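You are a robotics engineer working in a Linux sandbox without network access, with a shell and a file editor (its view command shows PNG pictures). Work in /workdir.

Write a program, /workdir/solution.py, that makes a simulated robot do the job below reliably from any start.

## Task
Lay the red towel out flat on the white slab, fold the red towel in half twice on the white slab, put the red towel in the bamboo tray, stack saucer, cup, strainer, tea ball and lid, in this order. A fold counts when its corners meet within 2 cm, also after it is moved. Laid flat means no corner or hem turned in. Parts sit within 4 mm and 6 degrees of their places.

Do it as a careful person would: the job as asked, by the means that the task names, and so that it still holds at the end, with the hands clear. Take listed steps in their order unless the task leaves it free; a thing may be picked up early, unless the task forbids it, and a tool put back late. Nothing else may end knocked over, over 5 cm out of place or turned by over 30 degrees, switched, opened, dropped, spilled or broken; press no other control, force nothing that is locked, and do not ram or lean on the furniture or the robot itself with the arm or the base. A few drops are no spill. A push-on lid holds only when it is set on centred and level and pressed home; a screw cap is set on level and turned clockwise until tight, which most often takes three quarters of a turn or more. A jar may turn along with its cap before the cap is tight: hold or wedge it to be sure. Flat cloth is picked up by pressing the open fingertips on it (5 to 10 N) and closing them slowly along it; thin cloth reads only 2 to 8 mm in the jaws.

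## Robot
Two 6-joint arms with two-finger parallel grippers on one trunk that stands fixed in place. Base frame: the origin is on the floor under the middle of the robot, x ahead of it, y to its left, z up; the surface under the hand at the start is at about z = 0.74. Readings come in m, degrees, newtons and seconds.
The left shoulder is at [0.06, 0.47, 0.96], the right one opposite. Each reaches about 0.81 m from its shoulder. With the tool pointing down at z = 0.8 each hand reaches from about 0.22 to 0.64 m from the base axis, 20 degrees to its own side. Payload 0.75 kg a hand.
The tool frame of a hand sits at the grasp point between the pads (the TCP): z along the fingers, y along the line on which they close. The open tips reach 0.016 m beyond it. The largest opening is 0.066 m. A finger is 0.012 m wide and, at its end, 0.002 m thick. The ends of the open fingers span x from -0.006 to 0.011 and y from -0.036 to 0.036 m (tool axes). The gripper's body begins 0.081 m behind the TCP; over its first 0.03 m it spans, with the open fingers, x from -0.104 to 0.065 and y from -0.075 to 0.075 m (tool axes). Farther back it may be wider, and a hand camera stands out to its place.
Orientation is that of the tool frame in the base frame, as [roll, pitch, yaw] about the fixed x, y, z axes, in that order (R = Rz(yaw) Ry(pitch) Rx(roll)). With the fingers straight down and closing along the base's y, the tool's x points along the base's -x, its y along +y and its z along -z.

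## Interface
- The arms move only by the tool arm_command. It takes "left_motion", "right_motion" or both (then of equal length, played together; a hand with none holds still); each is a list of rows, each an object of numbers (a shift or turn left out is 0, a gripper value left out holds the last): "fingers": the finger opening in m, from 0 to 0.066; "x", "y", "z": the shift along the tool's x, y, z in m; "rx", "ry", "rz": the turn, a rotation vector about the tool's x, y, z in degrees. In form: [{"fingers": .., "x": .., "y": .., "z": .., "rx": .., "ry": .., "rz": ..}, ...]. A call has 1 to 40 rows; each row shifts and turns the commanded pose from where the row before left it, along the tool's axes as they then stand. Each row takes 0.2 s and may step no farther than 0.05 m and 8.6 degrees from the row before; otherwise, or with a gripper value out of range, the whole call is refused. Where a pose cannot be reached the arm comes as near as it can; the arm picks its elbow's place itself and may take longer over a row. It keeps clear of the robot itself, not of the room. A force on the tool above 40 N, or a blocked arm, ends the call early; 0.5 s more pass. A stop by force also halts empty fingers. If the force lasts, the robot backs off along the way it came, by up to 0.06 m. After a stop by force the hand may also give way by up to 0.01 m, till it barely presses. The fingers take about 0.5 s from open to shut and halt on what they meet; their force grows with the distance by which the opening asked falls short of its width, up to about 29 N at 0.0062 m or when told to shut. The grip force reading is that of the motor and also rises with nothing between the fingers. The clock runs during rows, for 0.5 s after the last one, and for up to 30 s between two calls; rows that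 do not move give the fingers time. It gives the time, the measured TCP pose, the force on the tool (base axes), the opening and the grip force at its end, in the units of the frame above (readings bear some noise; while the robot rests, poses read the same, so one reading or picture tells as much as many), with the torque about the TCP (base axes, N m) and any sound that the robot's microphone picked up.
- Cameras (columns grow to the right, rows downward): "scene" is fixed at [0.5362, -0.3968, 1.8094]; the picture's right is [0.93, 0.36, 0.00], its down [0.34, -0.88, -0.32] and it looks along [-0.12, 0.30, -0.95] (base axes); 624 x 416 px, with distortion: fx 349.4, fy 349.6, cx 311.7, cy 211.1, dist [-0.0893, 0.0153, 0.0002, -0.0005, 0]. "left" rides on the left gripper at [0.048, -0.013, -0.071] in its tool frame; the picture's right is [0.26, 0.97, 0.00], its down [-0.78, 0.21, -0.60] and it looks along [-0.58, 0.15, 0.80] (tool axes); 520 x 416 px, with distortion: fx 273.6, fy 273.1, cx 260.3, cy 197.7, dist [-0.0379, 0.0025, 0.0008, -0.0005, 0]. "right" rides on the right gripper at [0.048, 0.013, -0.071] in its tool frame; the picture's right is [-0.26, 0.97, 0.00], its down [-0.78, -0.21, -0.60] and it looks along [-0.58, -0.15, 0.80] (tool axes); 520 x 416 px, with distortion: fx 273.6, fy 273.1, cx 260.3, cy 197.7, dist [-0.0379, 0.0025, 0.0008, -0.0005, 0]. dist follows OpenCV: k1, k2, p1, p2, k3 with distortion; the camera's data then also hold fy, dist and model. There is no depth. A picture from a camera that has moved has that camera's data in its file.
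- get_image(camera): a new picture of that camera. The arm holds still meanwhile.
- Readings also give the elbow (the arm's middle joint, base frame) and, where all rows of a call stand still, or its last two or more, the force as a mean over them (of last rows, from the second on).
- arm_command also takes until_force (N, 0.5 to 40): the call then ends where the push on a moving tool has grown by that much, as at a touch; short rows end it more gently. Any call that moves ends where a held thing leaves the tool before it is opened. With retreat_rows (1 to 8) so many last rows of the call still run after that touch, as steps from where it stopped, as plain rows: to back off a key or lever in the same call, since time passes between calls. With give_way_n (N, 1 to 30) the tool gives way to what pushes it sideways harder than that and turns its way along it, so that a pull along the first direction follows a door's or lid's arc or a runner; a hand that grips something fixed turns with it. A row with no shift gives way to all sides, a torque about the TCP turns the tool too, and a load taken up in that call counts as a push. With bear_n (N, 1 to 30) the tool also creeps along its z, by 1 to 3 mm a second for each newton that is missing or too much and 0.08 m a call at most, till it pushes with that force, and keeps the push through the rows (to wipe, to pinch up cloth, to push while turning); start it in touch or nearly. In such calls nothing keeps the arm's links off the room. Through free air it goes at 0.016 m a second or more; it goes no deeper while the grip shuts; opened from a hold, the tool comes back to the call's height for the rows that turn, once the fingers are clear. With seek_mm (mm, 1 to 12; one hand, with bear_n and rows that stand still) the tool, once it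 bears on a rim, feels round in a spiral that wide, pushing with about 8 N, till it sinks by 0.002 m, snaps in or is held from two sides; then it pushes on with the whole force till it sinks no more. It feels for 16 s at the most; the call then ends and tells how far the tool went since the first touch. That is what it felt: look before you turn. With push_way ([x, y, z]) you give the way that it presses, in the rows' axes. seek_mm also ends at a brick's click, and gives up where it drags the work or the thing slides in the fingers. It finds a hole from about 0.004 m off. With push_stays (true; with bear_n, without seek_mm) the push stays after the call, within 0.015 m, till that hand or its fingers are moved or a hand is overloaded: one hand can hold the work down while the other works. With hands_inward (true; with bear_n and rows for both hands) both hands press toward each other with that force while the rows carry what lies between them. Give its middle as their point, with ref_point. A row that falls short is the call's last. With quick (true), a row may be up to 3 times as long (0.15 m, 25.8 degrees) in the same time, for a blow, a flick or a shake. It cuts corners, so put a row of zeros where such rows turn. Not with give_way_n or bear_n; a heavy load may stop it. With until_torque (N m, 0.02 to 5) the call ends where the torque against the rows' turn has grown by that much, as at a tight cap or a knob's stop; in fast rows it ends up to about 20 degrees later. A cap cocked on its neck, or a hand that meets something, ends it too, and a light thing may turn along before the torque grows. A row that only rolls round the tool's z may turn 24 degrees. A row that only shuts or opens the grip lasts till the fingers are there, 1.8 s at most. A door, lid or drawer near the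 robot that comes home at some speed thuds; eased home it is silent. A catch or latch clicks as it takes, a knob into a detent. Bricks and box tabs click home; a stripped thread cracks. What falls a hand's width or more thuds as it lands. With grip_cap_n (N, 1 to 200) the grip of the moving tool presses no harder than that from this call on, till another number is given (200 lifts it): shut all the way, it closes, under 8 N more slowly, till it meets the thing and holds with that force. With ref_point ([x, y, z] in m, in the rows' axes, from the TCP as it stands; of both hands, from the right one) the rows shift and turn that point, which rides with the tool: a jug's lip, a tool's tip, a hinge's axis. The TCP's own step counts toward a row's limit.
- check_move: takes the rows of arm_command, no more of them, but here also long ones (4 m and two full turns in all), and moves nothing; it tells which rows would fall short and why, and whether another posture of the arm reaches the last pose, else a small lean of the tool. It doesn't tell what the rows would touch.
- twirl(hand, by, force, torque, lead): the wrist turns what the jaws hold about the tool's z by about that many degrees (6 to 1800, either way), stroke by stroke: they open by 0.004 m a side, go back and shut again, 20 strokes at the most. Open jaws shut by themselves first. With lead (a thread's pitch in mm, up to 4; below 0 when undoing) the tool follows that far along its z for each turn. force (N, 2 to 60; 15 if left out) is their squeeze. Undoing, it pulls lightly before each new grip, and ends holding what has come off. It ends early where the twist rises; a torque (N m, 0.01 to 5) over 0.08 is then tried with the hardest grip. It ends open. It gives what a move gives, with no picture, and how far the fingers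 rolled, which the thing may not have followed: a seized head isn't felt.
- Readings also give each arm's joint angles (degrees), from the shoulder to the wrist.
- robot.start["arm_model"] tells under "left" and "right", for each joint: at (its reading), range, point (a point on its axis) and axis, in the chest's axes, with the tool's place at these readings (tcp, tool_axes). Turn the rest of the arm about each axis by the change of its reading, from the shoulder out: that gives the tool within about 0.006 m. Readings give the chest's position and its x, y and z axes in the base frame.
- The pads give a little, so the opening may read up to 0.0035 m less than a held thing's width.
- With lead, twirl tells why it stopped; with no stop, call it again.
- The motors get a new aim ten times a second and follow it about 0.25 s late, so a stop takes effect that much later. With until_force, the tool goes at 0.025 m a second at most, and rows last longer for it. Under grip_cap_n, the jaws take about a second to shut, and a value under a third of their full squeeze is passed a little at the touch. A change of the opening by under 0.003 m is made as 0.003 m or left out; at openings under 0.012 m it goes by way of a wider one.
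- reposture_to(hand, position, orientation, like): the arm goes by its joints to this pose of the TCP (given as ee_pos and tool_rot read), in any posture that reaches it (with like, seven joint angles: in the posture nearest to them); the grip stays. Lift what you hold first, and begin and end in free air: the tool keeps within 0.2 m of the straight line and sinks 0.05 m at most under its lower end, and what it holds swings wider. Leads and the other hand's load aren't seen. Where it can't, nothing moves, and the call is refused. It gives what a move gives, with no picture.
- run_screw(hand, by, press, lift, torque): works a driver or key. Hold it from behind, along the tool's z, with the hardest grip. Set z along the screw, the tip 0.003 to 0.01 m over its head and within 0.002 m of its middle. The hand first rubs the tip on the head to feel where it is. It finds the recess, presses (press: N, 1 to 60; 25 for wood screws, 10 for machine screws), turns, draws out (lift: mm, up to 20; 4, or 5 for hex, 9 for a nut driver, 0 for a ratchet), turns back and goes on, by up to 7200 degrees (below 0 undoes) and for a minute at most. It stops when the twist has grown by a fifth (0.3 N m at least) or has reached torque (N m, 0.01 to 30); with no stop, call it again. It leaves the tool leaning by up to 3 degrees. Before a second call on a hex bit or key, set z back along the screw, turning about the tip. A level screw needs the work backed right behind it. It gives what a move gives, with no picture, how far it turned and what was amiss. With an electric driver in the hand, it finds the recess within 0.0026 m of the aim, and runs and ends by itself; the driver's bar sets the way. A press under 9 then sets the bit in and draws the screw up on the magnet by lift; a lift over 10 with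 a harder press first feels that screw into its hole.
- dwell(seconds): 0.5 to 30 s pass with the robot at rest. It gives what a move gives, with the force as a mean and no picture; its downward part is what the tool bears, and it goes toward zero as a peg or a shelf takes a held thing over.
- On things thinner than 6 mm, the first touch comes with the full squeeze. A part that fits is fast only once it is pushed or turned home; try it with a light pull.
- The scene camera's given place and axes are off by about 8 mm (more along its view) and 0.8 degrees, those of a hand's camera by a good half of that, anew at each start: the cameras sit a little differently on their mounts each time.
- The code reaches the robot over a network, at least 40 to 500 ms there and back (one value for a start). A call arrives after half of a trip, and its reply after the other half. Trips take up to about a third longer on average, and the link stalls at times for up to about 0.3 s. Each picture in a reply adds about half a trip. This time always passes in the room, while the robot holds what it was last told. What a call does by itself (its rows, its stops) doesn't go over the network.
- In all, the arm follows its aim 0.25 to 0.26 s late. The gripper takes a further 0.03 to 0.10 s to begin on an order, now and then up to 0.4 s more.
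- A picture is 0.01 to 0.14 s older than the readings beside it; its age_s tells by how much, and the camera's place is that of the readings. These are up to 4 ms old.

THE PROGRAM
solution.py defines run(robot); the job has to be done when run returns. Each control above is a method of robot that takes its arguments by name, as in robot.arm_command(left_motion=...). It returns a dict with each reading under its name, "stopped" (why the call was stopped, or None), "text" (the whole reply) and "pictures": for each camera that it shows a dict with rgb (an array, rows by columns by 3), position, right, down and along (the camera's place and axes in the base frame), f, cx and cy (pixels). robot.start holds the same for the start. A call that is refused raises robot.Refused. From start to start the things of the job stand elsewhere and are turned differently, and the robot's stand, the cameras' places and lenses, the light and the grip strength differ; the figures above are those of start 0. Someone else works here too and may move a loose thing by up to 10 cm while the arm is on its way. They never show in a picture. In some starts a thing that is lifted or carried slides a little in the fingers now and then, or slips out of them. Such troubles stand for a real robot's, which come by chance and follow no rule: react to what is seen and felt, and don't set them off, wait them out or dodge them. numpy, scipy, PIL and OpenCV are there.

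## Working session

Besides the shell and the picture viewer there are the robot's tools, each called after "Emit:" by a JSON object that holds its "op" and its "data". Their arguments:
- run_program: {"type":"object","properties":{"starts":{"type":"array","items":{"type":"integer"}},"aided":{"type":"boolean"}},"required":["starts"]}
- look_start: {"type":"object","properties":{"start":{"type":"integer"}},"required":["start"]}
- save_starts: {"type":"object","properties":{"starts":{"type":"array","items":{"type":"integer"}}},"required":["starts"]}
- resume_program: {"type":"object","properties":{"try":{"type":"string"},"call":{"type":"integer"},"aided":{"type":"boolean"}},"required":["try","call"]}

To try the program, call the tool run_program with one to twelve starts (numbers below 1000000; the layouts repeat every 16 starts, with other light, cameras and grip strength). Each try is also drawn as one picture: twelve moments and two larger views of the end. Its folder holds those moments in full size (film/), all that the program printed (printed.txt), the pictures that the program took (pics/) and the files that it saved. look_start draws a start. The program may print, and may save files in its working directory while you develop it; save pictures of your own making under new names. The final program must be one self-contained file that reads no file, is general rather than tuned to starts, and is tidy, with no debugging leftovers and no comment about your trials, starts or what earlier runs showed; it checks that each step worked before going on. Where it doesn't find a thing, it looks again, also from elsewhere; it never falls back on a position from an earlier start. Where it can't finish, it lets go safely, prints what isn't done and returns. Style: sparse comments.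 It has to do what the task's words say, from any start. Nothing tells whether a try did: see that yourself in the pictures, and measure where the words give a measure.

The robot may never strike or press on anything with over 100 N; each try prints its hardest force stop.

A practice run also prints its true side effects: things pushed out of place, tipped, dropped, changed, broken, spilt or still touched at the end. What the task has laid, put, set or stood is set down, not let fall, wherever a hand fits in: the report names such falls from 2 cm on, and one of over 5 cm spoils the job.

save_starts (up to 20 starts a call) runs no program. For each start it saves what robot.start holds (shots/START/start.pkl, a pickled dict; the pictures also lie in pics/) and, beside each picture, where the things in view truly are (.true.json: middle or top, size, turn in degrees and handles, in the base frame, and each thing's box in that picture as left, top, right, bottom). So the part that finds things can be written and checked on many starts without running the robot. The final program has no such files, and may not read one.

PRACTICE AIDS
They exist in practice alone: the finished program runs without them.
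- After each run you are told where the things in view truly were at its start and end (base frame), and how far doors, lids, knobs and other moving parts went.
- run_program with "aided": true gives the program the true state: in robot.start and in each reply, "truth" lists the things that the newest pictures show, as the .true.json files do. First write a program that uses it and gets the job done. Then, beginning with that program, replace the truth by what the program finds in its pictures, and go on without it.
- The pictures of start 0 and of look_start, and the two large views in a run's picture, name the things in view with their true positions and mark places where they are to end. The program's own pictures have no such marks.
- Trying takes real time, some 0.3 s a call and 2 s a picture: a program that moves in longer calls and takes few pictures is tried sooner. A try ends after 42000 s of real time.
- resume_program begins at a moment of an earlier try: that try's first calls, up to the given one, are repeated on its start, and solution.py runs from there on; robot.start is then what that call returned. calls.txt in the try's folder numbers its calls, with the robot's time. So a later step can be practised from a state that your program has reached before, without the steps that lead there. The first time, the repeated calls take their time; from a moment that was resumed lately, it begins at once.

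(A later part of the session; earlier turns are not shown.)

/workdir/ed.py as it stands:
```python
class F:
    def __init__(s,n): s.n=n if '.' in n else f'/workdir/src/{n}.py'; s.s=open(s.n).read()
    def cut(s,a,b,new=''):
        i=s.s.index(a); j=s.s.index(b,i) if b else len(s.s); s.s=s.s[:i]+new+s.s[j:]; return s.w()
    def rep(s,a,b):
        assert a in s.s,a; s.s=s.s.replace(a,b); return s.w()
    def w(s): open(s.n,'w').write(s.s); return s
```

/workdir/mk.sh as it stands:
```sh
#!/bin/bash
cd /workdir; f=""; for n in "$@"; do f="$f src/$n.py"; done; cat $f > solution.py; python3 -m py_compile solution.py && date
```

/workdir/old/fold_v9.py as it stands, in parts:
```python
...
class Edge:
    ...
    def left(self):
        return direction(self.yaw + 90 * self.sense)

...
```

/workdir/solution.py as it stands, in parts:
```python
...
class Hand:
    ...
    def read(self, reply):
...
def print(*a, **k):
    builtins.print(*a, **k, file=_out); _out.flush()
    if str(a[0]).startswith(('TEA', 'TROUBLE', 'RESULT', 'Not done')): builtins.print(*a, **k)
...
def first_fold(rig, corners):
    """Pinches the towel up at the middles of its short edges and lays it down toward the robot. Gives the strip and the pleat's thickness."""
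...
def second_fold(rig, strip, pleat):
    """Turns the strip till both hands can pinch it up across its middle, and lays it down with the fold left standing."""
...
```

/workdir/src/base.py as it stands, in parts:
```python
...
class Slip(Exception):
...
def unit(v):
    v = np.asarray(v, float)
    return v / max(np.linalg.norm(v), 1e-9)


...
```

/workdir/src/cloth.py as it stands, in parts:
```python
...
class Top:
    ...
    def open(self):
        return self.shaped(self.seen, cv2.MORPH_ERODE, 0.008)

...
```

```bash
cd /workdir && python3 - <<'E'
from ed import F
f=F('fold')
f.rep('''lays it down toward the robot. Gives the strip and the pleat's thickness."""''','''lays it down toward the robot. Gives the strip."""')
f.rep("    pleat = min(rig.left.gap, rig.right.gap, 0.0024)\n","")
f.rep("STRIP, 0.0), pleat","STRIP, 0.0)")
f.rep("def second_fold(rig, strip, pleat):","def second_fold(rig, strip):")
f.rep("1.3 * pleat < h.gap < 0.0061","0.0007 < h.gap < 0.007")
f.rep("[[0.011], [0.0135]]","[[0.0115], [0.0135]]")
F('main').rep("second_fold(rig, *first_fold(rig, corners))","second_fold(rig, first_fold(rig, corners))")
E
cat > final.py <<'E'
import re,ast,sys
names='base cam calib cloth towel ridge flat tray fold parts tea main'.split()
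s=''.join(open(f'/workdir/src/{n}.py').read() for n in names)
s='\n'.join(l for l in s.split('\n') if not l.rstrip().endswith('#D'))
s=re.sub(r'\n{4,}','\n\n\n',s).rstrip()+'\n'
out=sys.argv[1] if len(sys.argv)>1 else '/workdir/solution.py'
open(out,'w').write(s)
t=ast.parse(s)
words=re.findall(r'[A-Za-z_]\w*',s)
import collections,builtins; C=collections.Counter(words)
for n in ast.walk(t):
    if isinstance(n,(ast.FunctionDef,ast.ClassDef)) and C[n.name]<2: print('unused def',n.name)
    if isinstance(n,ast.Attribute) and isinstance(n.ctx,ast.Store) and not any(isinstance(m,ast.Attribute) and isinstance(m.ctx,ast.Load) and m.attr==n.attr for m in ast.walk(t)): print('unused attr',n.attr,n.lineno)
glob=set(dir(builtins))
for n in t.body:
    if isinstance(n,(ast.FunctionDef,ast.ClassDef)): glob.add(n.name)
    elif isinstance(n,(ast.Import,ast.ImportFrom)):
        for a in n.names:
            glob.add(a.asname or a.name)
            if C[a.asname or a.name]<2: print('unused import',a.name)
    else:
        for m in ast.walk(n):
            if isinstance(m,ast.Name) and isinstance(m.ctx,ast.Store):
                glob.add(m.id)
                if C[m.id]<2: print('unused global',m.id)
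def funcs(b):
    for n in b:
        if isinstance(n,ast.FunctionDef): yield n
        elif isinstance(n,ast.ClassDef): yield from funcs(n.body)
for f in funcs(t.body):
    st={m.id for m in ast.walk(f) if isinstance(m,ast.Name) and isinstance(m.ctx,ast.Store)}|{a.arg for m in ast.walk(f) if isinstance(m,ast.arguments) for a in m.args+m.kwonlyargs+[x for x in (m.vararg,m.kwarg) if x]}|{m.name for m in ast.walk(f) if isinstance(m,ast.FunctionDef) and m is not f}|{m.name for m in ast.walk(f) if isinstance(m,ast.ExceptHandler) and m.name}
    ld={m.id for m in ast.walk(f) if isinstance(m,ast.Name) and isinstance(m.ctx,ast.Load)}
    for x in ld-st-glob: print('UNDEFINED',x,'in',f.name)
    for x in st-ld-{'_','self'}: print('unused local',x,'in',f.name)
print(len(s.split('\n')),'lines; longest',max(map(len,s.split('\n'))),'; prints:',[l.strip()[:60] for l in s.split('\n') if 'print(' in l])
E
python3 final.py /tmp/final_test.py; cat src/cam.py src/calib.py src/cloth.py
```

```text
unused attr force 123
unused attr view 555
unused attr edges 645
unused import optimize
2044 lines; longest 168 ; prints: ["print(f'Not done: {what} ({reason}).')"]


# ---------------------------------------------------------------- cameras

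class View:
    """A picture with the place and axes that its camera really had."""

    def __init__(self, picture, hand=None):
        self.rgb, self.hand = picture['rgb'], hand
        self.K = np.array([[picture['f'], 0, picture['cx']], [0, picture.get('fy', picture['f']), picture['cy']], [0, 0, 1.0]])
        self.lens = np.array(picture.get('dist', np.zeros(5)), float)
        u, _, v = np.linalg.svd(np.array([picture['right'], picture['down'], picture['along']], float).T)
        self.p, self.R = np.array(picture['position'], float), u @ v
        self.f = self.K[0, 0]

    def pixels(self, points):
        c = (np.asarray(points, float) - self.p) @ self.R
        depth = np.where(c[..., 2] > 1e-3, c[..., 2], np.nan)
        x, y = c[..., 0] / depth, c[..., 1] / depth
        k1, k2, p1, p2, k3 = self.lens
        r = x * x + y * y
        r = np.where(r < 2.5, r, np.nan)
        s = 1 + r * (k1 + r * (k2 + r * k3))
        u, v = x * s + 2 * p1 * x * y + p2 * (r + 2 * x * x), y * s + p1 * (r + 2 * y * y) + 2 * p2 * x * y
        return np.nan_to_num(np.stack([u * self.K[0, 0] + self.K[0, 2], v * self.K[1, 1] + self.K[1, 2]], -1), nan=-1e4)

    def sights(self, pixels):
        """Lines of sight in the camera's own axes."""
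        pixels = np.asarray(pixels, float).reshape(-1, 1, 2)
        if not len(pixels):
            return np.zeros((0, 3))
        stop = (cv2.TERM_CRITERIA_COUNT, 20, 0)
        flat = cv2.undistortPointsIter(pixels, self.K, self.lens, None, None, stop).reshape(-1, 2)
        return np.c_[flat, np.ones(len(flat))]

    def on_plane(self, pixels, z):
        rays = self.sights(pixels) @ self.R.T
        return self.p + rays * ((z - self.p[2]) / np.minimum(rays[:, 2], -1e-3))[:, None]

    def within(self, pixels, margin=2):
        h, w = self.rgb.shape[:2]
        return np.all((pixels >= margin) & (pixels <= np.array([w, h]) - 1 - margin), -1)


def sample(image, pixels):
    pixels = np.asarray(pixels, float)
    if image.ndim == 3:
        return np.stack([sample(image[..., k], pixels) for k in range(image.shape[2])], -1)
    return ndimage.map_coordinates(image, [pixels[..., 1], pixels[..., 0]], order=1, mode='nearest')


def edge_points(image, least):
    """Sub-pixel edge points of a smooth one-channel image, with normals toward the brighter side."""
    gx, gy = cv2.Sobel(image, cv2.CV_32F, 1, 0) / 8, cv2.Sobel(image, cv2.CV_32F, 0, 1) / 8
    size = np.hypot(gx, gy)
    ys, xs = np.nonzero(size[4:-4, 4:-4] > least)
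    ys, xs = ys + 4, xs + 4
    points, mid = np.c_[xs, ys].astype(float), size[ys, xs]
    normals = np.c_[gx[ys, xs], gy[ys, xs]] / mid[:, None]
    back, front = sample(size, points - normals), sample(size, points + normals)
    crest = (mid >= back) & (mid > front)
    shift = 0.5 * (back - front) / np.minimum(back - 2 * mid + front, -1e-6)
    return (points + shift[:, None] * normals)[crest], normals[crest]


def bamboo(rgb):
    r, g, b = np.moveaxis(rgb, -1, 0)
    return (g - b > 1.02 * (r - g)) & (g - b > 0.15 * g) & (r > 0.98 * g) & (r > 0.3)


def slab_edges(view):
    """Points where white borders on wood, and the normals toward the white."""
    rgb = cv2.GaussianBlur(view.rgb.astype(np.float32), (0, 0), 1.0) + 1
    points, normals = edge_points(np.ascontiguousarray(rgb[..., 2]), 7)
    white, wood = sample(rgb, points + 3.5 * normals), sample(rgb, points - 3.5 * normals)
    r, g, b = (wood / white).T
    keep = (white[:, 2] > 100) & (white[:, 0] < 1.3 * white[:, 2]) & (wood[:, 0] > 55)
    keep &= (r > 1.3 * b) & (r < 2.6 * b) & (r > 1.15 * g) & (r < 1.7 * g) & (g > 1.1 * b)
    for way in (3.5, 6, 9, 13, 18):
        keep &= ~bamboo(sample(rgb, points - way * normals) / white)
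    return points[keep], normals[keep]


def rectangle(centre, yaw, size, z):
    """Corners, counter-clockwise from the near right one."""
    signs = np.array([[-1, -1], [1, -1], [1, 1], [-1, 1]]) * np.asarray(size) / 2
    return at(centre, z) + np.c_[signs, np.zeros(4)] @ about_z(yaw).T


def find_slab(view, z):
    """Rough centre and yaw of the slab: its edge points vote for them."""
    points, normals = slab_edges(view)
    spots = view.on_plane(points, z)[:, :2]
    along = view.on_plane(points + normals[:, ::-1] * [1, -1], z)[:, :2] - spots
    inward = view.on_plane(points + normals, z)[:, :2] - spots
    across = along[:, ::-1] * [1, -1] / np.linalg.norm(along, axis=1)[:, None]
    across *= np.sign(np.sum(across * inward, 1))[:, None]
    grid = np.stack(np.meshgrid(np.arange(0.2, 0.8, 0.008), np.arange(-0.4, 0.4, 0.008)), -1).reshape(-1, 2)
    best = (0, None, 0)
    for yaw in np.radians(np.arange(-20, 21, 2)):
        axes, votes = about_z(yaw)[:2, :2], np.zeros(len(grid))
        local, facing, centres = spots @ axes, across @ axes, grid @ axes
        for k in (0, 1):
            for sign in (-1, 1):
                own = local[facing[:, k] * -sign > 0.95][::2]
                near = np.abs(own[:, k] - centres[:, k, None] - sign * SLAB[k] / 2) < 0.008
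                near &= np.abs(own[:, 1 - k] - centres[:, 1 - k, None]) < SLAB[1 - k] / 2
                votes += np.sqrt(near.sum(1))
        if votes.max() > best[0]:
            best = (votes.max(), grid[votes.argmax()], yaw)
    return best[1:] if best[0] > 10 else None


def off_line(p, R, sights, a, b):
    """Angle by which each sight misses the line from a to b, and the line's normal in the picture."""
    normal = R.T @ np.cross(b - p, a - p)
    normal /= np.hypot(normal[0], normal[1])
    return sights @ normal, normal[:2]


def robust_fit(misses, z, scale, rounds=2):
    """Gauss-Newton on misses(z) with outliers played down; z is in units of its prior spread."""
    for _ in range(rounds):
        r = misses(z)
        J = np.array([(misses(z + 1e-3 * e) - r) / 1e-3 for e in np.eye(len(z))]).T
        w = 1 / (scale ** 2 + r ** 2)
        z = z - np.linalg.solve(J.T @ (J * w[:, None]) + np.eye(len(z)), J.T @ (w * r) + z)
    return z


def some(indices, most):
    return indices[np.linspace(0, len(indices) - 1, min(len(indices), most)).astype(int)]


def finger_lines():
    """Outline of the open fingers' ends in tool axes, as the hand camera sees it."""
    lines = [((14.0, 14.7, -14.0), (7.9, 1.9, 16.0)), ((8.35, 0, 15.8), (-2.2, 0, 15.9)), ((-2.2, 0, 15.9), (-11.9, 2.7, -14.0))]
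    return [[(np.array(p) / 1000 + [0, OPEN / 2, 0]) * [1, side, 1] for p in line[::side]] for side in (-1, 1) for line in lines]


def calibrate(rig, scene, shots):
    """Fits joint offsets, camera mounts and the slab's place to the slab's edges and the fingers' outline."""
    found = find_slab(scene, rig.table)
    if found is None:
        raise Trouble('the white slab was not found')
    arm = np.r_[0.015, 0.008, 0.008, 0.035, 0.02, 0.05, [0.007] * 3, [0.006] * 3, 0.3, [0.003] * 3]
    prior = np.r_[0.03, 0.03, 0.03, 0.01, 0.0005, 0.0005, [0.01] * 3, [0.015] * 3, 0.3, arm, arm]
    own = {rig.left: slice(13, 29), rig.right: slice(29, 45)}
    mounts, outlines = {}, {}
    for h in rig.hands:
        view, q = next((v, q) for v, q in shots if v.hand is h)
        _, _, tcp, R = h.links(q)
        mounts[h] = (R.T @ (view.p - tcp), R.T @ view.R)
        backdrop = np.max([v.rgb.max(2) for v, _ in shots if v.hand is h], 0).astype(np.float32)
        points, normals = edge_points(cv2.GaussianBlur(backdrop, (0, 0), 1.0), 15)
        outlines[h] = (view, view.sights(points), -normals)
    sources = [(v, q, (v, v.sights(e[0]), e[1])) for v, q in [(scene, None)] + shots for e in [slab_edges(v)]]

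    def mount(x, h):
        return mounts[h][0] + x[own[h]][6:9], turned(x[own[h]][9:12]) @ mounts[h][1]

    def corners(x):
        return rectangle(found[0] + x[:2], found[1] + x[2], SLAB + x[4:6], rig.table + x[3])

    def cases(x):
        """Camera place and axes, the edge shift of its optics, the lines it sees and its edge points."""
        c = corners(x)
        sides = list(zip(c, np.roll(c, -1, 0)))
        for view, q, edges in sources:
            if q is None:
                yield view.p + x[6:9], turned(x[9:12]) @ view.R, x[12], sides, edges
            else:
                y, (p, R) = x[own[view.hand]], mount(x, view.hand)
                _, _, tcp, Rt = view.hand.links(q + y[:6])
                yield tcp + y[13:] + Rt @ p, Rt @ R, y[12], sides, edges
        for h in rig.hands:
            yield *mount(x, h), 0.0, FINGER, outlines[h]

    z = np.zeros(len(prior))
    for gate, scale in ((45, 10), (25, 5), (12, 2), (5, 1), (2.5, 0.6), (1.5, 0.5)):
        picks = []
        for k, (p, R, _, lines, (view, sights, normals)) in enumerate(cases(z * prior)):
            picks.append([])
            for j, (a, b) in enumerate(lines):
                miss, normal = off_line(p, R, sights, a, b)
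                rays = sights @ R.T
                across = np.cross(rays, np.cross(b - a, a - p))
                along = (across @ (p - a)) / (across @ (b - a) + 1e-12)
                fits = np.nonzero((np.abs(miss) * view.f < gate) & (normals @ normal > 0.95) & (along > 0.04) & (along < 0.96))[0]
                if len(fits) >= 8 and (k < len(sources) or gate < 20):
                    picks[-1].append((j, sights[some(fits, 20 if k < len(sources) else 8)]))

        def misses(z):
            return np.concatenate([off_line(p, R, sights, *lines[j])[0] * edges[0].f - shift
                                   for (p, R, shift, lines, edges), pick in zip(cases(z * prior), picks) for j, sights in pick])

        z = robust_fit(misses, z, scale)
    x, left = z * prior, misses(z)
    for h in rig.hands:
        seen = sum(len(pick) for (v, _, _), pick in zip(sources, picks) if v.hand is h)
        if seen < 10 or np.median(np.abs(left)) > 0.5:
            raise Trouble('the cameras could not be matched to the slab')
    for h in rig.hands:
        h.offset, h.shift, h.mount = x[own[h]][:6], x[own[h]][13:], mount(x, h)
    for h in (None, *rig.hands):
        views = [v for v, _, _ in sources if v.hand is h]
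        whites = [sample(v.rgb.astype(np.float32), points + 5 * normals) for v in views for points, normals in [slab_edges(v)]]
        rig.white[h] = np.median(np.concatenate(whites), 0)
    for h in rig.hands:
        dark = np.max([v.rgb.max(2) for v, _ in shots if v.hand is h], 0) < 0.5 * rig.white[h].max()
        parts = ndimage.label(dark)[0]
        h.fingers = ndimage.binary_dilation(ndimage.binary_fill_holes(np.isin(parts, parts[-1]) & dark), iterations=4)
    rig.scene = (scene.p + x[6:9], turned(x[9:12]) @ scene.R)
    scene.p, scene.R = rig.scene
    rig.slab, rig.slab_yaw = corners(x).mean(0), found[1] + x[2]
    rig.table = rig.slab[2]
    rig.report = (x, left, [len(p) for p in picks]) #D


FINGER = finger_lines()
SURVEY = [(0.26, 0.22, 1.08, -20, 0), (0.52, 0.24, 1.02, -125, 0), (0.33, 0.17, 0.93, -45, 0),
          (0.36, 0.30, 1.03, -50, -18), (0.42, 0.15, 1.0, -80, 25), (0.27, 0.20, 1.0, 15, 0)]


def park(rig, hands=None):
    goals = {h: ([0.27, 0.5 * h.side, 1.03], tool(0), OPEN) for h in hands or rig.hands}
    if any(np.linalg.norm(h.tip - goal[0]) > 0.03 for h, goal in goals.items()):
        rig.go(goals)


def survey(rig):
    park(rig)
    scene, shots = rig.look(), []
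    for x, y, z, yaw, tilt in SURVEY:
        rig.go({h: ([x, y * h.side, z], tool(yaw * h.side, tilt)) for h in rig.hands}, rest=1)
        shots += [(rig.look(h), h.q) for h in rig.hands]
    calibrate(rig, scene, shots)


# ---------------------------------------------------------------- seeing the towel

LONG, SHORT = 0.39, 0.27
STRIP, PACKET = (LONG, SHORT / 2), (SHORT / 2, LONG / 2)


def redness(rgb):
    r, g, b = np.moveaxis(rgb, -1, 0)
    return (r - g - 1.35 * np.maximum(g - b, 0)) / (r + 0.08)


class Top:
    """What a view shows of a level square, as seen from above: rows run along x, columns along y."""

    def __init__(self, view, centre, half, step):
        self.view, self.step, self.origin = view, step, np.asarray(centre, float) - [half, half, 0]
        n = int(2 * half / step)
        pixels = view.pixels(self.places(np.stack(np.meshgrid(np.arange(n), np.arange(n)), -1))).astype(np.float32)
        self.rgb = cv2.remap(view.rgb, pixels, None, cv2.INTER_LINEAR).astype(np.float32) / view.white
        self.seen = cv2.remap(view.clear, pixels, None, cv2.INTER_NEAREST) > 0

    @cached_property
    def open(self):
        return self.shaped(self.seen, cv2.MORPH_ERODE, 0.008)

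    @cached_property
    def red(self):
        return redness(self.rgb)

    @cached_property
    def cloth(self):
        pink = self.shaped((self.red > 0.075) & (self.rgb[..., 0] - self.rgb[..., 1] > 0.03) & self.seen, cv2.MORPH_OPEN, 0.002)
        red = self.shaped(pink & (self.red > 0.3), cv2.MORPH_OPEN, 0.004)
        return ndimage.binary_fill_holes(ndimage.binary_propagation(red, mask=self.shaped(pink, cv2.MORPH_CLOSE, 0.012)))

    @cached_property
    def points(self):
        return self.places(np.argwhere(self.cloth)[:, ::-1])

    @cached_property
    def rim(self):
        """Points of the cloth's outline where it is in plain view, and the ways into the cloth from them."""
        pieces = [np.zeros((2, 0, 3))]
        for line in self.outlines():
            inward = np.cross(UP, np.roll(line, -5, 0) - np.roll(line, 5, 0)) / 0.01
            pieces.append(np.array([line, inward])[:, self.value(self.open, line) > 0.99])
        return np.concatenate(pieces, 1)

    def shaped(self, mask, how, width):
        n = int(width / self.step) | 1
        disc = cv2.getStructuringElement(cv2.MORPH_ELLIPSE, (n, n))
        return cv2.morphologyEx(mask.astype(np.uint8), how, disc, borderType=cv2.BORDER_CONSTANT, borderValue=0) > 0

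    def places(self, pixels):
        pixels = np.asarray(pixels, float)
        return self.origin + self.step * np.stack([pixels[..., 1], pixels[..., 0], 0 * pixels[..., 0]], -1)

    def pixels(self, places):
        return (np.asarray(places, float) - self.origin)[..., 1::-1] / self.step

    def value(self, image, places):
        return sample(image.astype(np.float32), self.pixels(places))

    def outlines(self):
        """Of each piece of cloth, counter-clockwise, a point a millimetre."""
        for line in cv2.findContours(self.cloth.astype(np.uint8), cv2.RETR_EXTERNAL, cv2.CHAIN_APPROX_NONE)[0]:
            if cv2.contourArea(line) * self.step ** 2 > 5e-4:
                line = self.places(ndimage.gaussian_filter1d(line[:, 0].astype(float), 0.8, axis=0, mode='wrap'))
                line = np.r_[line, line[:1]]
                way = np.r_[0, np.cumsum(np.linalg.norm(np.diff(line, axis=0), axis=1))]
                yield np.array([np.interp(np.arange(0, way[-1], 0.001), way, k) for k in line.T]).T

    def grain(self, places):
        """Heading of the stripes there, up to a quarter turn, and how clear it is."""
        smooth = cv2.GaussianBlur(self.red, (0, 0), 0.0008 / self.step)
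        slope = self.value(cv2.Sobel(smooth, -1, 0, 1), places) + 1j * self.value(cv2.Sobel(smooth, -1, 1, 0), places)
        total = np.sum(slope ** 4 / (np.abs(slope) ** 2 + 1e-9))
        return np.degrees(np.angle(total)) / 4, abs(total) / (np.sum(np.abs(slope) ** 2) + 1e-9)


def angles_of(line, span):
    """The inner angle at each point of an outline, between the points that many before and after it."""
    ahead, behind = np.roll(line, -span, 0) - line, np.roll(line, span, 0) - line
    return np.degrees(np.arctan2(np.cross(ahead, behind)[:, 2], np.sum(ahead * behind, 1))) % 360


def straight(points):
    """Middle and direction of the line through the points, and how far they stray from it."""
    middle = points.mean(0)
    way = np.linalg.svd(points - middle)[2][0]
    way *= np.sign(way @ (points[-1] - points[0]))
    return middle, way, float(np.sqrt(np.mean(np.cross(points - middle, way)[:, 2] ** 2)))


class Corner:
    """Where two straight edges of the outline meet. flaw is under 1 for a corner of the towel; ear is how much of its tip is missing."""

    def __init__(self, top, line, k):
        legs = [line[(k + s * np.arange(16, 46)) % len(line)] for s in (1, -1)]
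        legs = [leg[top.value(top.open, leg) > 0.99] for leg in legs]
        self.flaw, self.point = np.inf, line[k]
        if min(map(len, legs)) < 12:
            return
        (p, a, bent_a), (q, b, bent_b) = map(straight, legs)
        self.point = p + a * np.cross(q - p, b)[2] / (np.cross(a, b)[2] + 1e-9)
        self.edges, self.inward = (a, b), unit(a + b)
        self.ear = float(np.linalg.norm(line - self.point, axis=1).min())
        steps = np.arange(0.008, 0.05, 0.001)
        inside = self.point + steps[:, None, None] * a + steps[:, None] * b
        grain, clear = top.grain(inside[top.value(top.cloth & top.open, inside) > 0.99])
        self.flaws = np.array([abs(np.degrees(np.arccos(np.clip(a @ b, -1, 1))) - 90) / 20, max(bent_a, bent_b) / 0.002, self.ear / 0.022,
                               abs(wrap(grain - heading(self.inward) - 45, 90)) / 14, (1 - clear) / 0.7])
        self.flaw = float(self.flaws.max() + 0.1 * self.flaws.sum()) / 1.3


def find_corners(top):
    found = []
    for line in top.outlines():
        angle = angles_of(line, 28)
        peaks = (angle < 135) & (angle == ndimage.minimum_filter1d(angle, 35, mode='wrap')) & (top.value(top.open, line) > 0.99)
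        found += [Corner(top, line, k) for k in np.nonzero(peaks)[0]]
    return sorted((c for c in found if c.flaw < 3), key=lambda c: c.flaw)


def box_of(top):
    """Corners of the least rectangle round the cloth, counter-clockwise."""
    box = np.array([at(p, top.origin[2]) for p in cv2.boxPoints(cv2.minAreaRect(top.points[:, :2].astype(np.float32)))])
    return box if np.cross(box[1] - box[0], box[2] - box[1])[2] > 0 else box[::-1]


class Sheet:
    """The cloth as a four-cornered shape of this size (across, along the heading about yaw).

    Corners run counter-clockwise from the far left one, and each side follows its corner.
    lack is what each side falls short of its length, waist the same between the sides (along, across); depth runs through the middle."""

    def __init__(self, top, size=(LONG, SHORT), yaw=0.0):
        line, box = max(top.outlines(), key=len), box_of(top)
        self.share = len(top.points) * top.step ** 2 / np.prod(size)
        self.yaw = yaw + wrap(heading(box[1] - box[0]) - yaw, 90)
        ends = [int(np.argmax(line @ direction(self.yaw + turn))) for turn in (45, 135, 225, 315)]
        sides = [np.roll(line, -a, 0)[:(b - a) % len(line) + 1] - line[a] for a, b in zip(ends, np.roll(ends, -1))]
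        self.corners, self.angles = line[ends], ndimage.minimum_filter1d(angles_of(line, 20), 9, mode='wrap')[ends]
        self.lack = np.tile(size[::-1], 2) - [np.linalg.norm(side[-1]) for side in sides]
        self.dents = np.array([np.abs(np.cross(side, unit(side[-1]))[:, 2]).max() for side in sides])
        self.lines = [straight(start + side[len(side) // 6:len(side) - len(side) // 6])[:2] for start, side in zip(self.corners, sides)]
        self.waist = [size[1 - k] - abs((self.lines[1 - k][0] - self.lines[3 - k][0]) @ direction(self.yaw + 90 * k)) for k in (0, 1)]
        far = line - self.lines[3][0]
        self.depth = np.cross(self.lines[3][1], far)[np.abs(far @ self.lines[3][1]) < 0.03, 2].max(initial=0)
        k = int(size[0] > size[1])
        self.yaw = yaw + wrap(heading(self.lines[k][1] - self.lines[k + 2][1]) - yaw, 90)
        self.middle = at(sum((self.lines[1 - k][0] + self.lines[3 - k][0]) @ way / 2 * way for k in (0, 1) for way in [direction(self.yaw + 90 * k)]), line[0, 2])
        along, across = (line @ about_z(np.radians(self.yaw))).T[:2]
        self.excess = np.array([[np.ptp(a[np.abs(b - spot) < 0.008]) - length for spot in np.linspace(b.max() - 0.022, b.min() + 0.022, 4)]
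                                for a, b, length in ((along, across, size[1]), (across, along, size[0]))])
        print('   sheet %.3f yaw %.0f' % (self.share, self.yaw), self.angles.round(), (self.lack * 1000).round(), (self.dents * 1000).round(), (np.array(self.waist) * 1000).round(), round(self.depth * 1000)) #D


def edge_between(left, right):
    """Middle, heading into the cloth and width."""
    return (left + right) / 2, heading(left - right) - 90, dist(left, right)  File "<stdin>", line 3
    f.rep('''lays it down toward the robot. Gives the strip and the pleat's thickness."""''','''lays it down toward the robot. Gives the strip."""')
                                                                                             ^
SyntaxError: unterminated triple-quoted string literal (detected at line 9)
```

```bash
cd /workdir && cat src/dev.py | cut -c1-220
```

```text
import pickle
np.set_printoptions(precision=4, suppress=True, linewidth=200)
LOG, MOVES = [], []
def truth(rig, name='red towel', reply=None):
    for t in (reply or rig.last).get('truth') or []:
        if t['name'] == name: return t
import sys
_look = Rig.look
def look(self, hand=None, tag=None):
    if tag is None:
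        f, names = sys._getframe(1), []
        while f and len(names) < 8:
            if not f.f_code.co_name.startswith('<'): names.append(f.f_code.co_name)
            f = f.f_back
        tag = next(n for n in names if n not in ('overview', 'stand_back', 'hover', 'see_end', 'look_past'))
    else: names = ['']
    v = _look(self, hand); LOG[-1].update(p=v.p, R=v.R, tag=tag, table=self.table)
    if names[0] == 'overview': tell(self, '%s #%d' % (tag, len(LOG) - 1))
    return v
Rig.look = look
def picture(self, cam):
    self.seen = self.robot.get_image(camera=cam); pic = self.seen['pictures'][cam]
    LOG.append(dict(tag='', cam=cam, pic=dict(pic, rgb=cv2.imencode('.jpg', pic['rgb'], [cv2.IMWRITE_JPEG_QUALITY, 93, cv2.IMWRITE_JPEG_SAMPLING_FACTOR, cv2.IMWRITE_JPEG_SAMPLING_FACTOR_444])[1]), truth=self.seen.get('tr
    return pic
Rig.picture = picture
_send = Rig.send
def send(self, tracks, **o):
    n = len(next(iter(tracks.values())))
    least = min(space(*(h.balls(*h.forward((tracks[h][k][0] if h in tracks else h.q) + h.offset), (tracks[h][k][1] if h in tracks else None) or h.gap) for h in self.hands)) for k in range(n - 1, -1, -2))
    if least < 0.012: print('!! hands %.0f mm apart' % (least * 1000), self.last['clock'])
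    ok = _send(self, tracks, **o)
    MOVES.append({h.name: dict(aim=h.aim.copy(), goal=h.goal[0], order=h.order.copy(), q=h.q.copy(), F=h.force.copy(), gap=h.gap, moved=h in tracks, tip=h.tip) for h in self.hands} | dict(ok=ok, stopped=self.last['stoppe
    if not ok and not o.get('until_force') and 'held thing' not in str(self.last['stopped']): print('!! call not played', self.last['clock'], self.last['stopped'], [l for l in self.last['text'].split('\n') if 'short' in 
    return ok
Rig.send = send
def state(rig, tag, h=None):
    s = '%-8s t=%.0f ' % (tag, rig.last['clock'])
    for k in ([h] if h else rig.hands):
        s += '%s %s gap %.4f F %s | ' % (k.name[0], k.tip, k.gap, k.force)
    print(s)
def towel(rig, tag, show=True):
    rig.look(None, tag)
    t = truth(rig, reply=rig.seen)
    if t and show: print('  towel', tag, t['own_corners'], t['lies_open'], t['top_z'], {k: v for k, v in t.items() if k not in ('name', 'centre', 'corners', 'own_corners', 'lies_open', 'top_z', 'box')} or '')
    return t
def save(**extra):
    pickle.dump(dict(pics=LOG, moves=MOVES, **extra), open('log.pkl', 'wb'))

def mine(rig, p):
    s = np.array(truth(rig, 'white slab', rig.start0)['top'])
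    return (np.array(p) - s) @ about_z(rig.slab_yaw).T + rig.slab
def corners_now(rig, tag, show=True):
    t = towel(rig, tag, False); c = mine(rig, t['own_corners'])
    if show: print('  towel', tag, (c * 1000).round().astype(int).tolist(), t['lies_open'], t['top_z'])
    return c
def keep(rig):
    return dict(border=rig.border, table=rig.table, slab=rig.slab, slab_yaw=rig.slab_yaw, scene=rig.scene, hands={h.name: (h.offset, h.shift, h.mount, h.fingers) for h in rig.hands},
                white={h.name if h else 'scene': w for h, w in rig.white.items()})
def resume(rig, run):
    if len(run) == 3:
        import glob
        key = lambda st: np.round(st['pictures']['scene']['position'] if 'scene' in st.get('pictures', {}) else rig.robot.get_image(camera='scene')['pictures']['scene']['position'], 4).tolist()
        me = key({})
        run = next(d.split('/')[-2] for d in glob.glob(f'/workdir/runs/{run}_start*/log.pkl') if key(pickle.load(open(d, 'rb'))['start0']) == me)
    S = pickle.load(open(f'/workdir/runs/{run}/log.pkl', 'rb'))
    rig.start0 = S.get('start0', S['start']); S = S['state']
    rig.table, rig.slab, rig.slab_yaw, rig.scene = S['table'], S['slab'], S['slab_yaw'], S['scene']
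    rig.white = {None: S['white']['scene']}; rig.border = S.get('border') or rig.slab[1] + 0.24
    for h in rig.hands:
        h.offset, h.shift, h.mount, h.fingers = S['hands'][h.name]; rig.white[h] = S['white'][h.name]

def run(robot):
    dog = threading.Timer(float(open('/workdir/dog.txt').read()), lambda: (save(start=robot.start, start0=rig.start0, state=keep(rig)), os._exit(3))); dog.daemon = True; dog.start()
    rig = Rig(robot); rig.start0 = robot.start
    try: job(rig)
    except Trouble as e: print('TROUBLE', e)
    finally: save(start=robot.start, start0=rig.start0, state=keep(rig))

def variant():
    lines = open('/workdir/variant.txt').read().strip().split('\n')
    open('/workdir/variant.txt', 'w').write('\n'.join(lines[1:]) + '\n')
    print('VARIANT', lines[0]); return eval(lines[0])
def spreadof(rig, tag):
    t = towel(rig, tag, False); c = mine(rig, t['own_corners'])
    d = max(dist(a, b) for a in c for b in c)
    print('  %s spread %.0f' % (tag, d * 1000), ((c - at(c.mean(0), rig.table)) * 1000).round().astype(int).tolist(), 'at', c.mean(0)[:2].round(3), t['lies_open'], t['top_z'])
    return c, mine(rig, t['corners'])
def press_open(rig, hands, to=0.064, force=3):
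    down = {h: h.aim for h in hands}
    rig.send({h: [(h.pushing(-force * UP), o) for o in np.linspace(0, to, int(to / 0.008) + 1)] for h in hands}, free=False)
    for h in hands: h.aim = down[h]
    rig.go({h: (h.goal[0] + 0.05 * UP,) for h in hands}, step=0.015)
def audit(rig, path, gap=0.01):
    L, R = rig.hands
    print('  audit', [('' if all(h.reaches(*p[h][:2], 1) for h in p) else 'X', round(space(*(h.balls(*p[h][:2], gap) for h in rig.hands)) * 1000),
          round(min((b[0][:, 2] - b[1])[:14].min() - rig.table for b in (h.balls(*p[h][:2], gap) for h in rig.hands)) * 1000)) for p in path])
    return path
def true_tray(rig):
    rig.look(None, 'tray'); t = truth(rig, 'towel tray', rig.seen)
    return at(mine(rig, t['top']), rig.table), wrap(t['yaw'] + 90 + np.degrees(rig.slab_yaw), 180)
def off_truth(rig, part, foot, axis):
    t = truth(rig, {'saucer': 'green saucer', 'cup': 'green tea cup', 'strainer': 'tea strainer', 'tea ball': 'pressed tea ball', 'lid': 'green cup lid'}[part.name], rig.seen)
    return '' if not t else 'T%s t%d' % (((foot + axis * part.height / 2 - mine(rig, t['centre'])) * 1000).round(1), t['tilt'])
def tea_report(rig):
    T = {t['name']: t for d in LOG for t in d['truth'] or []}
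    c = [np.array(T[n]['centre']) for n in ('green saucer', 'green tea cup', 'tea strainer', 'pressed tea ball', 'green cup lid')]
    print('TEA', [('%.1f' % (dist(c[a], c[b]) * 1000), '%.0f' % ((c[a][2] - c[b][2]) * 1000)) for a, b in ((1, 0), (2, 1), (3, 2), (4, 2))], rig.last['clock'])
import builtins, io
_out = open('mine.txt', 'w')
def print(*a, **k):
    builtins.print(*a, **k, file=_out); _out.flush()
    if str(a[0]).startswith(('TEA', 'TROUBLE', 'RESULT', 'Not done')): builtins.print(*a, **k)
def tell(rig, tag):
    t = truth(rig, reply=rig.seen)
    if t: print('  [%s t=%.0f]' % (tag, rig.last['clock']), ((mine(rig, t['own_corners']) - rig.table * UP) * 1000).round().astype(int).tolist(), 'open', t['lies_open'], 'top', t['top_z'])
    return t

def from_corner(rig, p):
    t = truth(rig, reply=rig.seen)
    if not t: return ''
    d = np.linalg.norm(mine(rig, t['own_corners']) - p, axis=1); return 'T c%d %.0f' % (d.argmin(), d.min() * 1000)
def held_corners(rig):
    if not rig.robot.start.get('truth'): return ''
    rig.look(None, 'taut'); return [from_corner(rig, h.tip) for h in rig.hands]
import threading, os
def layers(rig, tag, origin, yaw, fresh=True):
    if not rig.robot.start.get('truth') and not rig.seen.get('truth'): return
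    if fresh: rig.look(None, tag)
    t = truth(rig, reply=rig.seen)
    if not t: return print('  ', tag, 'hidden')
    c = mine(rig, t['own_corners']); A = np.array([direction(yaw), direction(yaw + 90), UP]).T
    f = lambda p: ((p - at(origin, rig.table)) @ A * 1000).round().astype(int).tolist()
    d = lambda a, b: round(np.linalg.norm(c[a] - c[b]) * 1000)
    print(tag, 't=%.0f' % rig.last['clock'], 'pairs', d(0, 1), d(2, 3), 'cross', d(0, 3), d(1, 2), 'all', max(d(a, b) for a in range(4) for b in range(4)), f(c), *(['hands', f(rig.left.tip), f(rig.right.tip), rig.left.ga
    return max(v for v in (d(0, 1), d(2, 3), d(0, 3), d(1, 2), 1) if v < 300)
def close_look(rig, tag, middle, yaw, width):
    spots = {h: at(middle + 0.015 * direction(yaw) + h.side * max(width / 2, 0.1) * direction(yaw + 90), rig.table + 0.09) for h in rig.hands}
    rig.go({h: (h.goal[0], h.ease(h.goal[0], tool(yaw)), OPEN) for h in rig.hands}, turn=7)
    rig.go({h: (p, h.ease(p, tool(yaw)), OPEN) for h, p in spots.items()}, rest=1)
    for h in rig.hands: rig.look(h, tag)
def pile(rig, tag, yaw, fresh=True):
    if not rig.robot.start.get('truth') and not rig.seen.get('truth'): return
    if fresh: rig.look(None, tag)
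    t = truth(rig, reply=rig.seen)
    if t:
        c = mine(rig, t['own_corners']); layers(rig, tag, c.mean(0), yaw, False); print('      at', (c.mean(0)[:2] * 1000).round(), 'top', t['top_z'], 'gap', rig.right.gap)
def lowest(rig, h):
    t = truth(rig, reply=rig.seen)
    return t and 'T %.3f' % (h.tip[2] - mine(rig, t['own_corners'])[:, 2].min())
def sides(rig, sheet):
    if dist(*sheet.corners[[0, 3]]) < 0.3: return
    ps = {h: (sheet.corners[k], tool(-90 * h.side + 20 * h.side, 35)) for h, k in zip(rig.hands, (0, 3))}
    rig.go({h: (p - 0.06 * R[:, 2] + 0.02 * UP, h.ease(p, R), OPEN) for h, (p, R) in ps.items() if h is rig.right})
    rig.look(rig.right, 'side')

def fold_views(rig, sheet, floor):
    c = sheet.corners
    if dist(*c[[0, 3]]) > 0.3: hover(rig, {h: c[k] + 0.015 * inward_at(c, k) for h, k in zip(rig.hands, (0, 3))})
    else:
        h = nearer_hand(rig, c[1]); hover(rig, {h: c[1] + 0.015 * inward_at(c, 1)})
    park(rig)
def skew_now(rig, tag, skew):
    t = truth(rig, reply=rig.seen); T = ''
    if t:
        c = mine(rig, t['own_corners']); c = [c[np.argmax(c @ direction(a))] for a in (45, 135, 225, 315)]
        T = '(%.0f)' % (500 * (dist(c[0], c[2]) - dist(c[1], c[3])))
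    print('  ', tag, ('%.0f' % (skew * 1000) if skew else '') + T)
import traceback
LIMIT = 9e9
def failed(rig):
    print('FAILED', repr(sys.exc_info()[1]), [l.split(' in ')[-1] + l.split(',')[1][5:] for l in traceback.format_exc().split('\n') if 'File' in l][1:], rig.last['clock'])
```

```bash
cd /workdir && python3 - <<'E'
from ed import F
f=F('fold')
f.rep("Gives the strip and the pleat's thickness.","Gives the strip.")
f.rep("    pleat = min(rig.left.gap, rig.right.gap, 0.0024)\n","")
f.rep("STRIP, 0.0), pleat","STRIP, 0.0)")
f.rep("def second_fold(rig, strip, pleat):","def second_fold(rig, strip):")
f.rep("1.3 * pleat < h.gap < 0.0061","0.0007 < h.gap < 0.007")
f.rep("[[0.011], [0.0135]]","[[0.0115], [0.0135]]")
F('main').rep("second_fold(rig, *first_fold(rig, corners))","second_fold(rig, first_fold(rig, corners))")
b=F('base')
b.rep("from scipy import ndimage, optimize","from scipy import ndimage")
b.rep("""        self.gap, self.grip, self.force = reply[n + '_finger_gap'], reply[n + '_grip_force'], np.array(reply[n + '_ft_force'], float)
""","""        self.gap, self.grip = reply[n + '_finger_gap'], reply[n + '_grip_force']
        self.force = np.array(reply[n + '_ft_force'], float) #D
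""")
c=F('cloth')
c.rep("self.view, self.step, self.origin = view, step, np.asarray","self.step, self.origin = step, np.asarray")
c.rep("self.edges, self.inward = (a, b), unit(a + b)","self.inward = unit(a + b)")
E
python3 final.py /tmp/final_test.py
```

```text
2043 lines; longest 168 ; prints: ["print(f'Not done: {what} ({reason}).')"]
```

```bash
cd /workdir; cat bl3.py; for r in 170 171 172 173; do python3 bl3.py $r; done 2>&1 | tail -50; grep -h "^TEA" runs/17[0-3]*/mine.txt
```

```text
import pickle,sys,glob,numpy as np
A=[]
for pat in sys.argv[1:]:
  for f in sorted(glob.glob(f'runs/{pat}*/log.pkl')):
    D=pickle.load(open(f,'rb')); S=None; dn=None; fin=[]; rest=None; pre=[]
    for d in D['pics']:
        T={t['name']:t for t in d['truth'] or []}
        S=T.get('tea strainer',S); b=T.get('pressed tea ball')
        if b and S:
            e=(np.array(b['centre'])-S['centre'])*1000
            if np.hypot(*e[:2])<15 and e[2]<20:
                if e[2]>0 and d['tag']=='down': dn=(e,b['tilt'],b['yaw'],np.array(d['pic']['right']))
                elif e[2]<0 and dn: fin.append((e,b['tilt'],b['yaw']))
            elif not dn and b['centre'][2]<S['centre'][2]-0.02: pre.append((b['tilt'],round(b['yaw'])))
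    if dn and fin:
        e=np.median([x[0] for x in fin[:4]],0)
        y=np.degrees(np.arctan2(dn[3][1],dn[3][0]))-105
        c,s=np.cos(np.radians(y)),np.sin(np.radians(y)); M=np.array([[c,s],[-s,c]])
        A.append(np.r_[dn[0][:2],e[:2],M@dn[0][:2],M@e[:2]])
        print(f[5:8],f[14:16],'yaw %4.0f'%y,'rest',pre[-2:],'held',dn[1],round(dn[2]),'fin',fin[-1][1],round(fin[-1][2]),'hand frame: down',(M@dn[0][:2]).round(),'z',round(dn[0][2]),'end',(M@e[:2]).round(),'moved',(M@(e-dn[0])[:2]).round())
A=np.array(A); print(A.mean(0).round(1),A.std(0).round(1))
/workdir/bl3.py:21: RuntimeWarning: Mean of empty slice.
  A=np.array(A); print(A.mean(0).round(1),A.std(0).round(1))
numpy/_core/_methods.py:144: RuntimeWarning: invalid value encountered in scalar divide
  ret = ret.dtype.type(ret / rcount)
numpy/_core/_methods.py:222: RuntimeWarning: Degrees of freedom <= 0 for slice
  ret = _var(a, axis=axis, dtype=dtype, out=out, ddof=ddof,
numpy/_core/_methods.py:180: RuntimeWarning: invalid value encountered in divide
  arrmean = um.true_divide(arrmean, div, out=arrmean,
numpy/_core/_methods.py:214: RuntimeWarning: invalid value encountered in scalar divide
  ret = ret.dtype.type(ret / rcount)
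nan nan
/workdir/bl3.py:21: RuntimeWarning: Mean of empty slice.
  A=np.array(A); print(A.mean(0).round(1),A.std(0).round(1))
numpy/_core/_methods.py:144: RuntimeWarning: invalid value encountered in scalar divide
  ret = ret.dtype.type(ret / rcount)
numpy/_core/_methods.py:222: RuntimeWarning: Degrees of freedom <= 0 for slice
  ret = _var(a, axis=axis, dtype=dtype, out=out, ddof=ddof,
numpy/_core/_methods.py:180: RuntimeWarning: invalid value encountered in divide
  arrmean = um.true_divide(arrmean, div, out=arrmean,
numpy/_core/_methods.py:214: RuntimeWarning: invalid value encountered in scalar divide
  ret = ret.dtype.type(ret / rcount)
nan nan
172 69 yaw  -38 rest [(32, -82), (32, -82)] held 32 -105 fin 25 -106 hand frame: down [ 3. -0.] z 12 end [0. 1.] moved [-3.  2.]
172 75 yaw  -21 rest [(32, -94), (32, -94)] held 33 -96 fin 25 -97 hand frame: down [2. 1.] z 12 end [-2.  2.] moved [-4.  2.]
172 76 yaw  -22 rest [(25, -66), (25, -66)] held 22 -89 fin 25 -90 hand frame: down [2. 1.] z 7 end [1. 3.] moved [-1.  2.]
[ 2.  -0.7  0.7  2.   2.2  0.4 -0.3  2.1] [0.  0.9 1.2 0.8 0.5 0.5 1.3 0.5]
173 80 yaw  -37 rest [(25, -81), (25, -81)] held 26 -103 fin 25 -103 hand frame: down [ 1. -0.] z 12 end [1. 1.] moved [-1.  1.]
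173 81 yaw  -18 rest [(32, -84), (32, -84)] held 32 -76 fin 25 -77 hand frame: down [3. 2.] z 13 end [2. 1.] moved [-1. -1.]
173 82 yaw  -25 rest [(32, -95), (32, -95)] held 33 -97 fin 32 -99 hand frame: down [3. 1.] z 11 end [1. 0.] moved [-2. -1.]
173 83 yaw  -29 rest [(32, -80), (32, -80)] held 33 -94 fin 25 -98 hand frame: down [0. 0.] z 11 end [-2.  1.] moved [-2.  1.]
173 87 yaw  -18 rest [(25, -77), (25, -77)] held 25 -132 fin 25 -133 hand frame: down [ 2. -0.] z 13 end [2. 2.] moved [-1.  2.]
173 90 yaw  -40 rest [(25, -91), (25, -91)] held 26 -108 fin 25 -112 hand frame: down [ 1. -1.] z 12 end [0. 0.] moved [-1.  1.]
[ 1.5 -0.3  0.8  0.5  1.6  0.3  0.6  0.7] [1.3 0.7 1.1 0.8 1.  0.9 1.2 0.5]
TEA [('1.4', '31'), ('0.0', '14'), ('2.2', '-7'), ('0.0', '31')] 752.2
TEA [('1.4', '31'), ('1.4', '14'), ('3.2', '-7'), ('1.0', '31')] 887.1
TEA [('3.2', '31'), ('2.2', '14'), ('3.2', '-7'), ('0.0', '31')] 867.3
TEA [('2.0', '31'), ('1.4', '14'), ('1.0', '-7'), ('1.0', '31')] 707.0
TEA [('1.4', '31'), ('1.0', '14'), ('2.2', '-7'), ('0.0', '31')] 1237.7
TEA [('1.0', '31'), ('1.4', '14'), ('1.0', '-8'), ('1.0', '31')] 613.3
TEA [('2.0', '31'), ('2.2', '14'), ('3.6', '-7'), ('1.0', '31')] 977.3
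TEA [('0.0', '31'), ('1.4', '14'), ('1.4', '-7'), ('1.0', '31')] 701.8
TEA [('1.4', '31'), ('2.0', '14'), ('1.0', '-7'), ('1.0', '31')] 1214.9
```

```bash
cd /workdir && python3 - <<'E'
from ed import F
b=F('base')
b.rep('''class Slip(Exception):
    pass
''','''class Slip(Exception):
    pass


MISHAPS = (Slip, Trouble, ValueError, IndexError, TypeError, cv2.error)     # the last ones come of pictures that show too little
''')
m=F('main')
m.rep("except (Slip, Trouble)","except MISHAPS")
F('e62').rep("1000, 1250, 1100","1800, 2100, 2000").rep("Timer(6000","Timer(8000")
E
./mk.sh base cam calib cloth dev towel ridge flat tray fold parts tea main e62
```

```text
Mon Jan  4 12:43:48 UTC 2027
```

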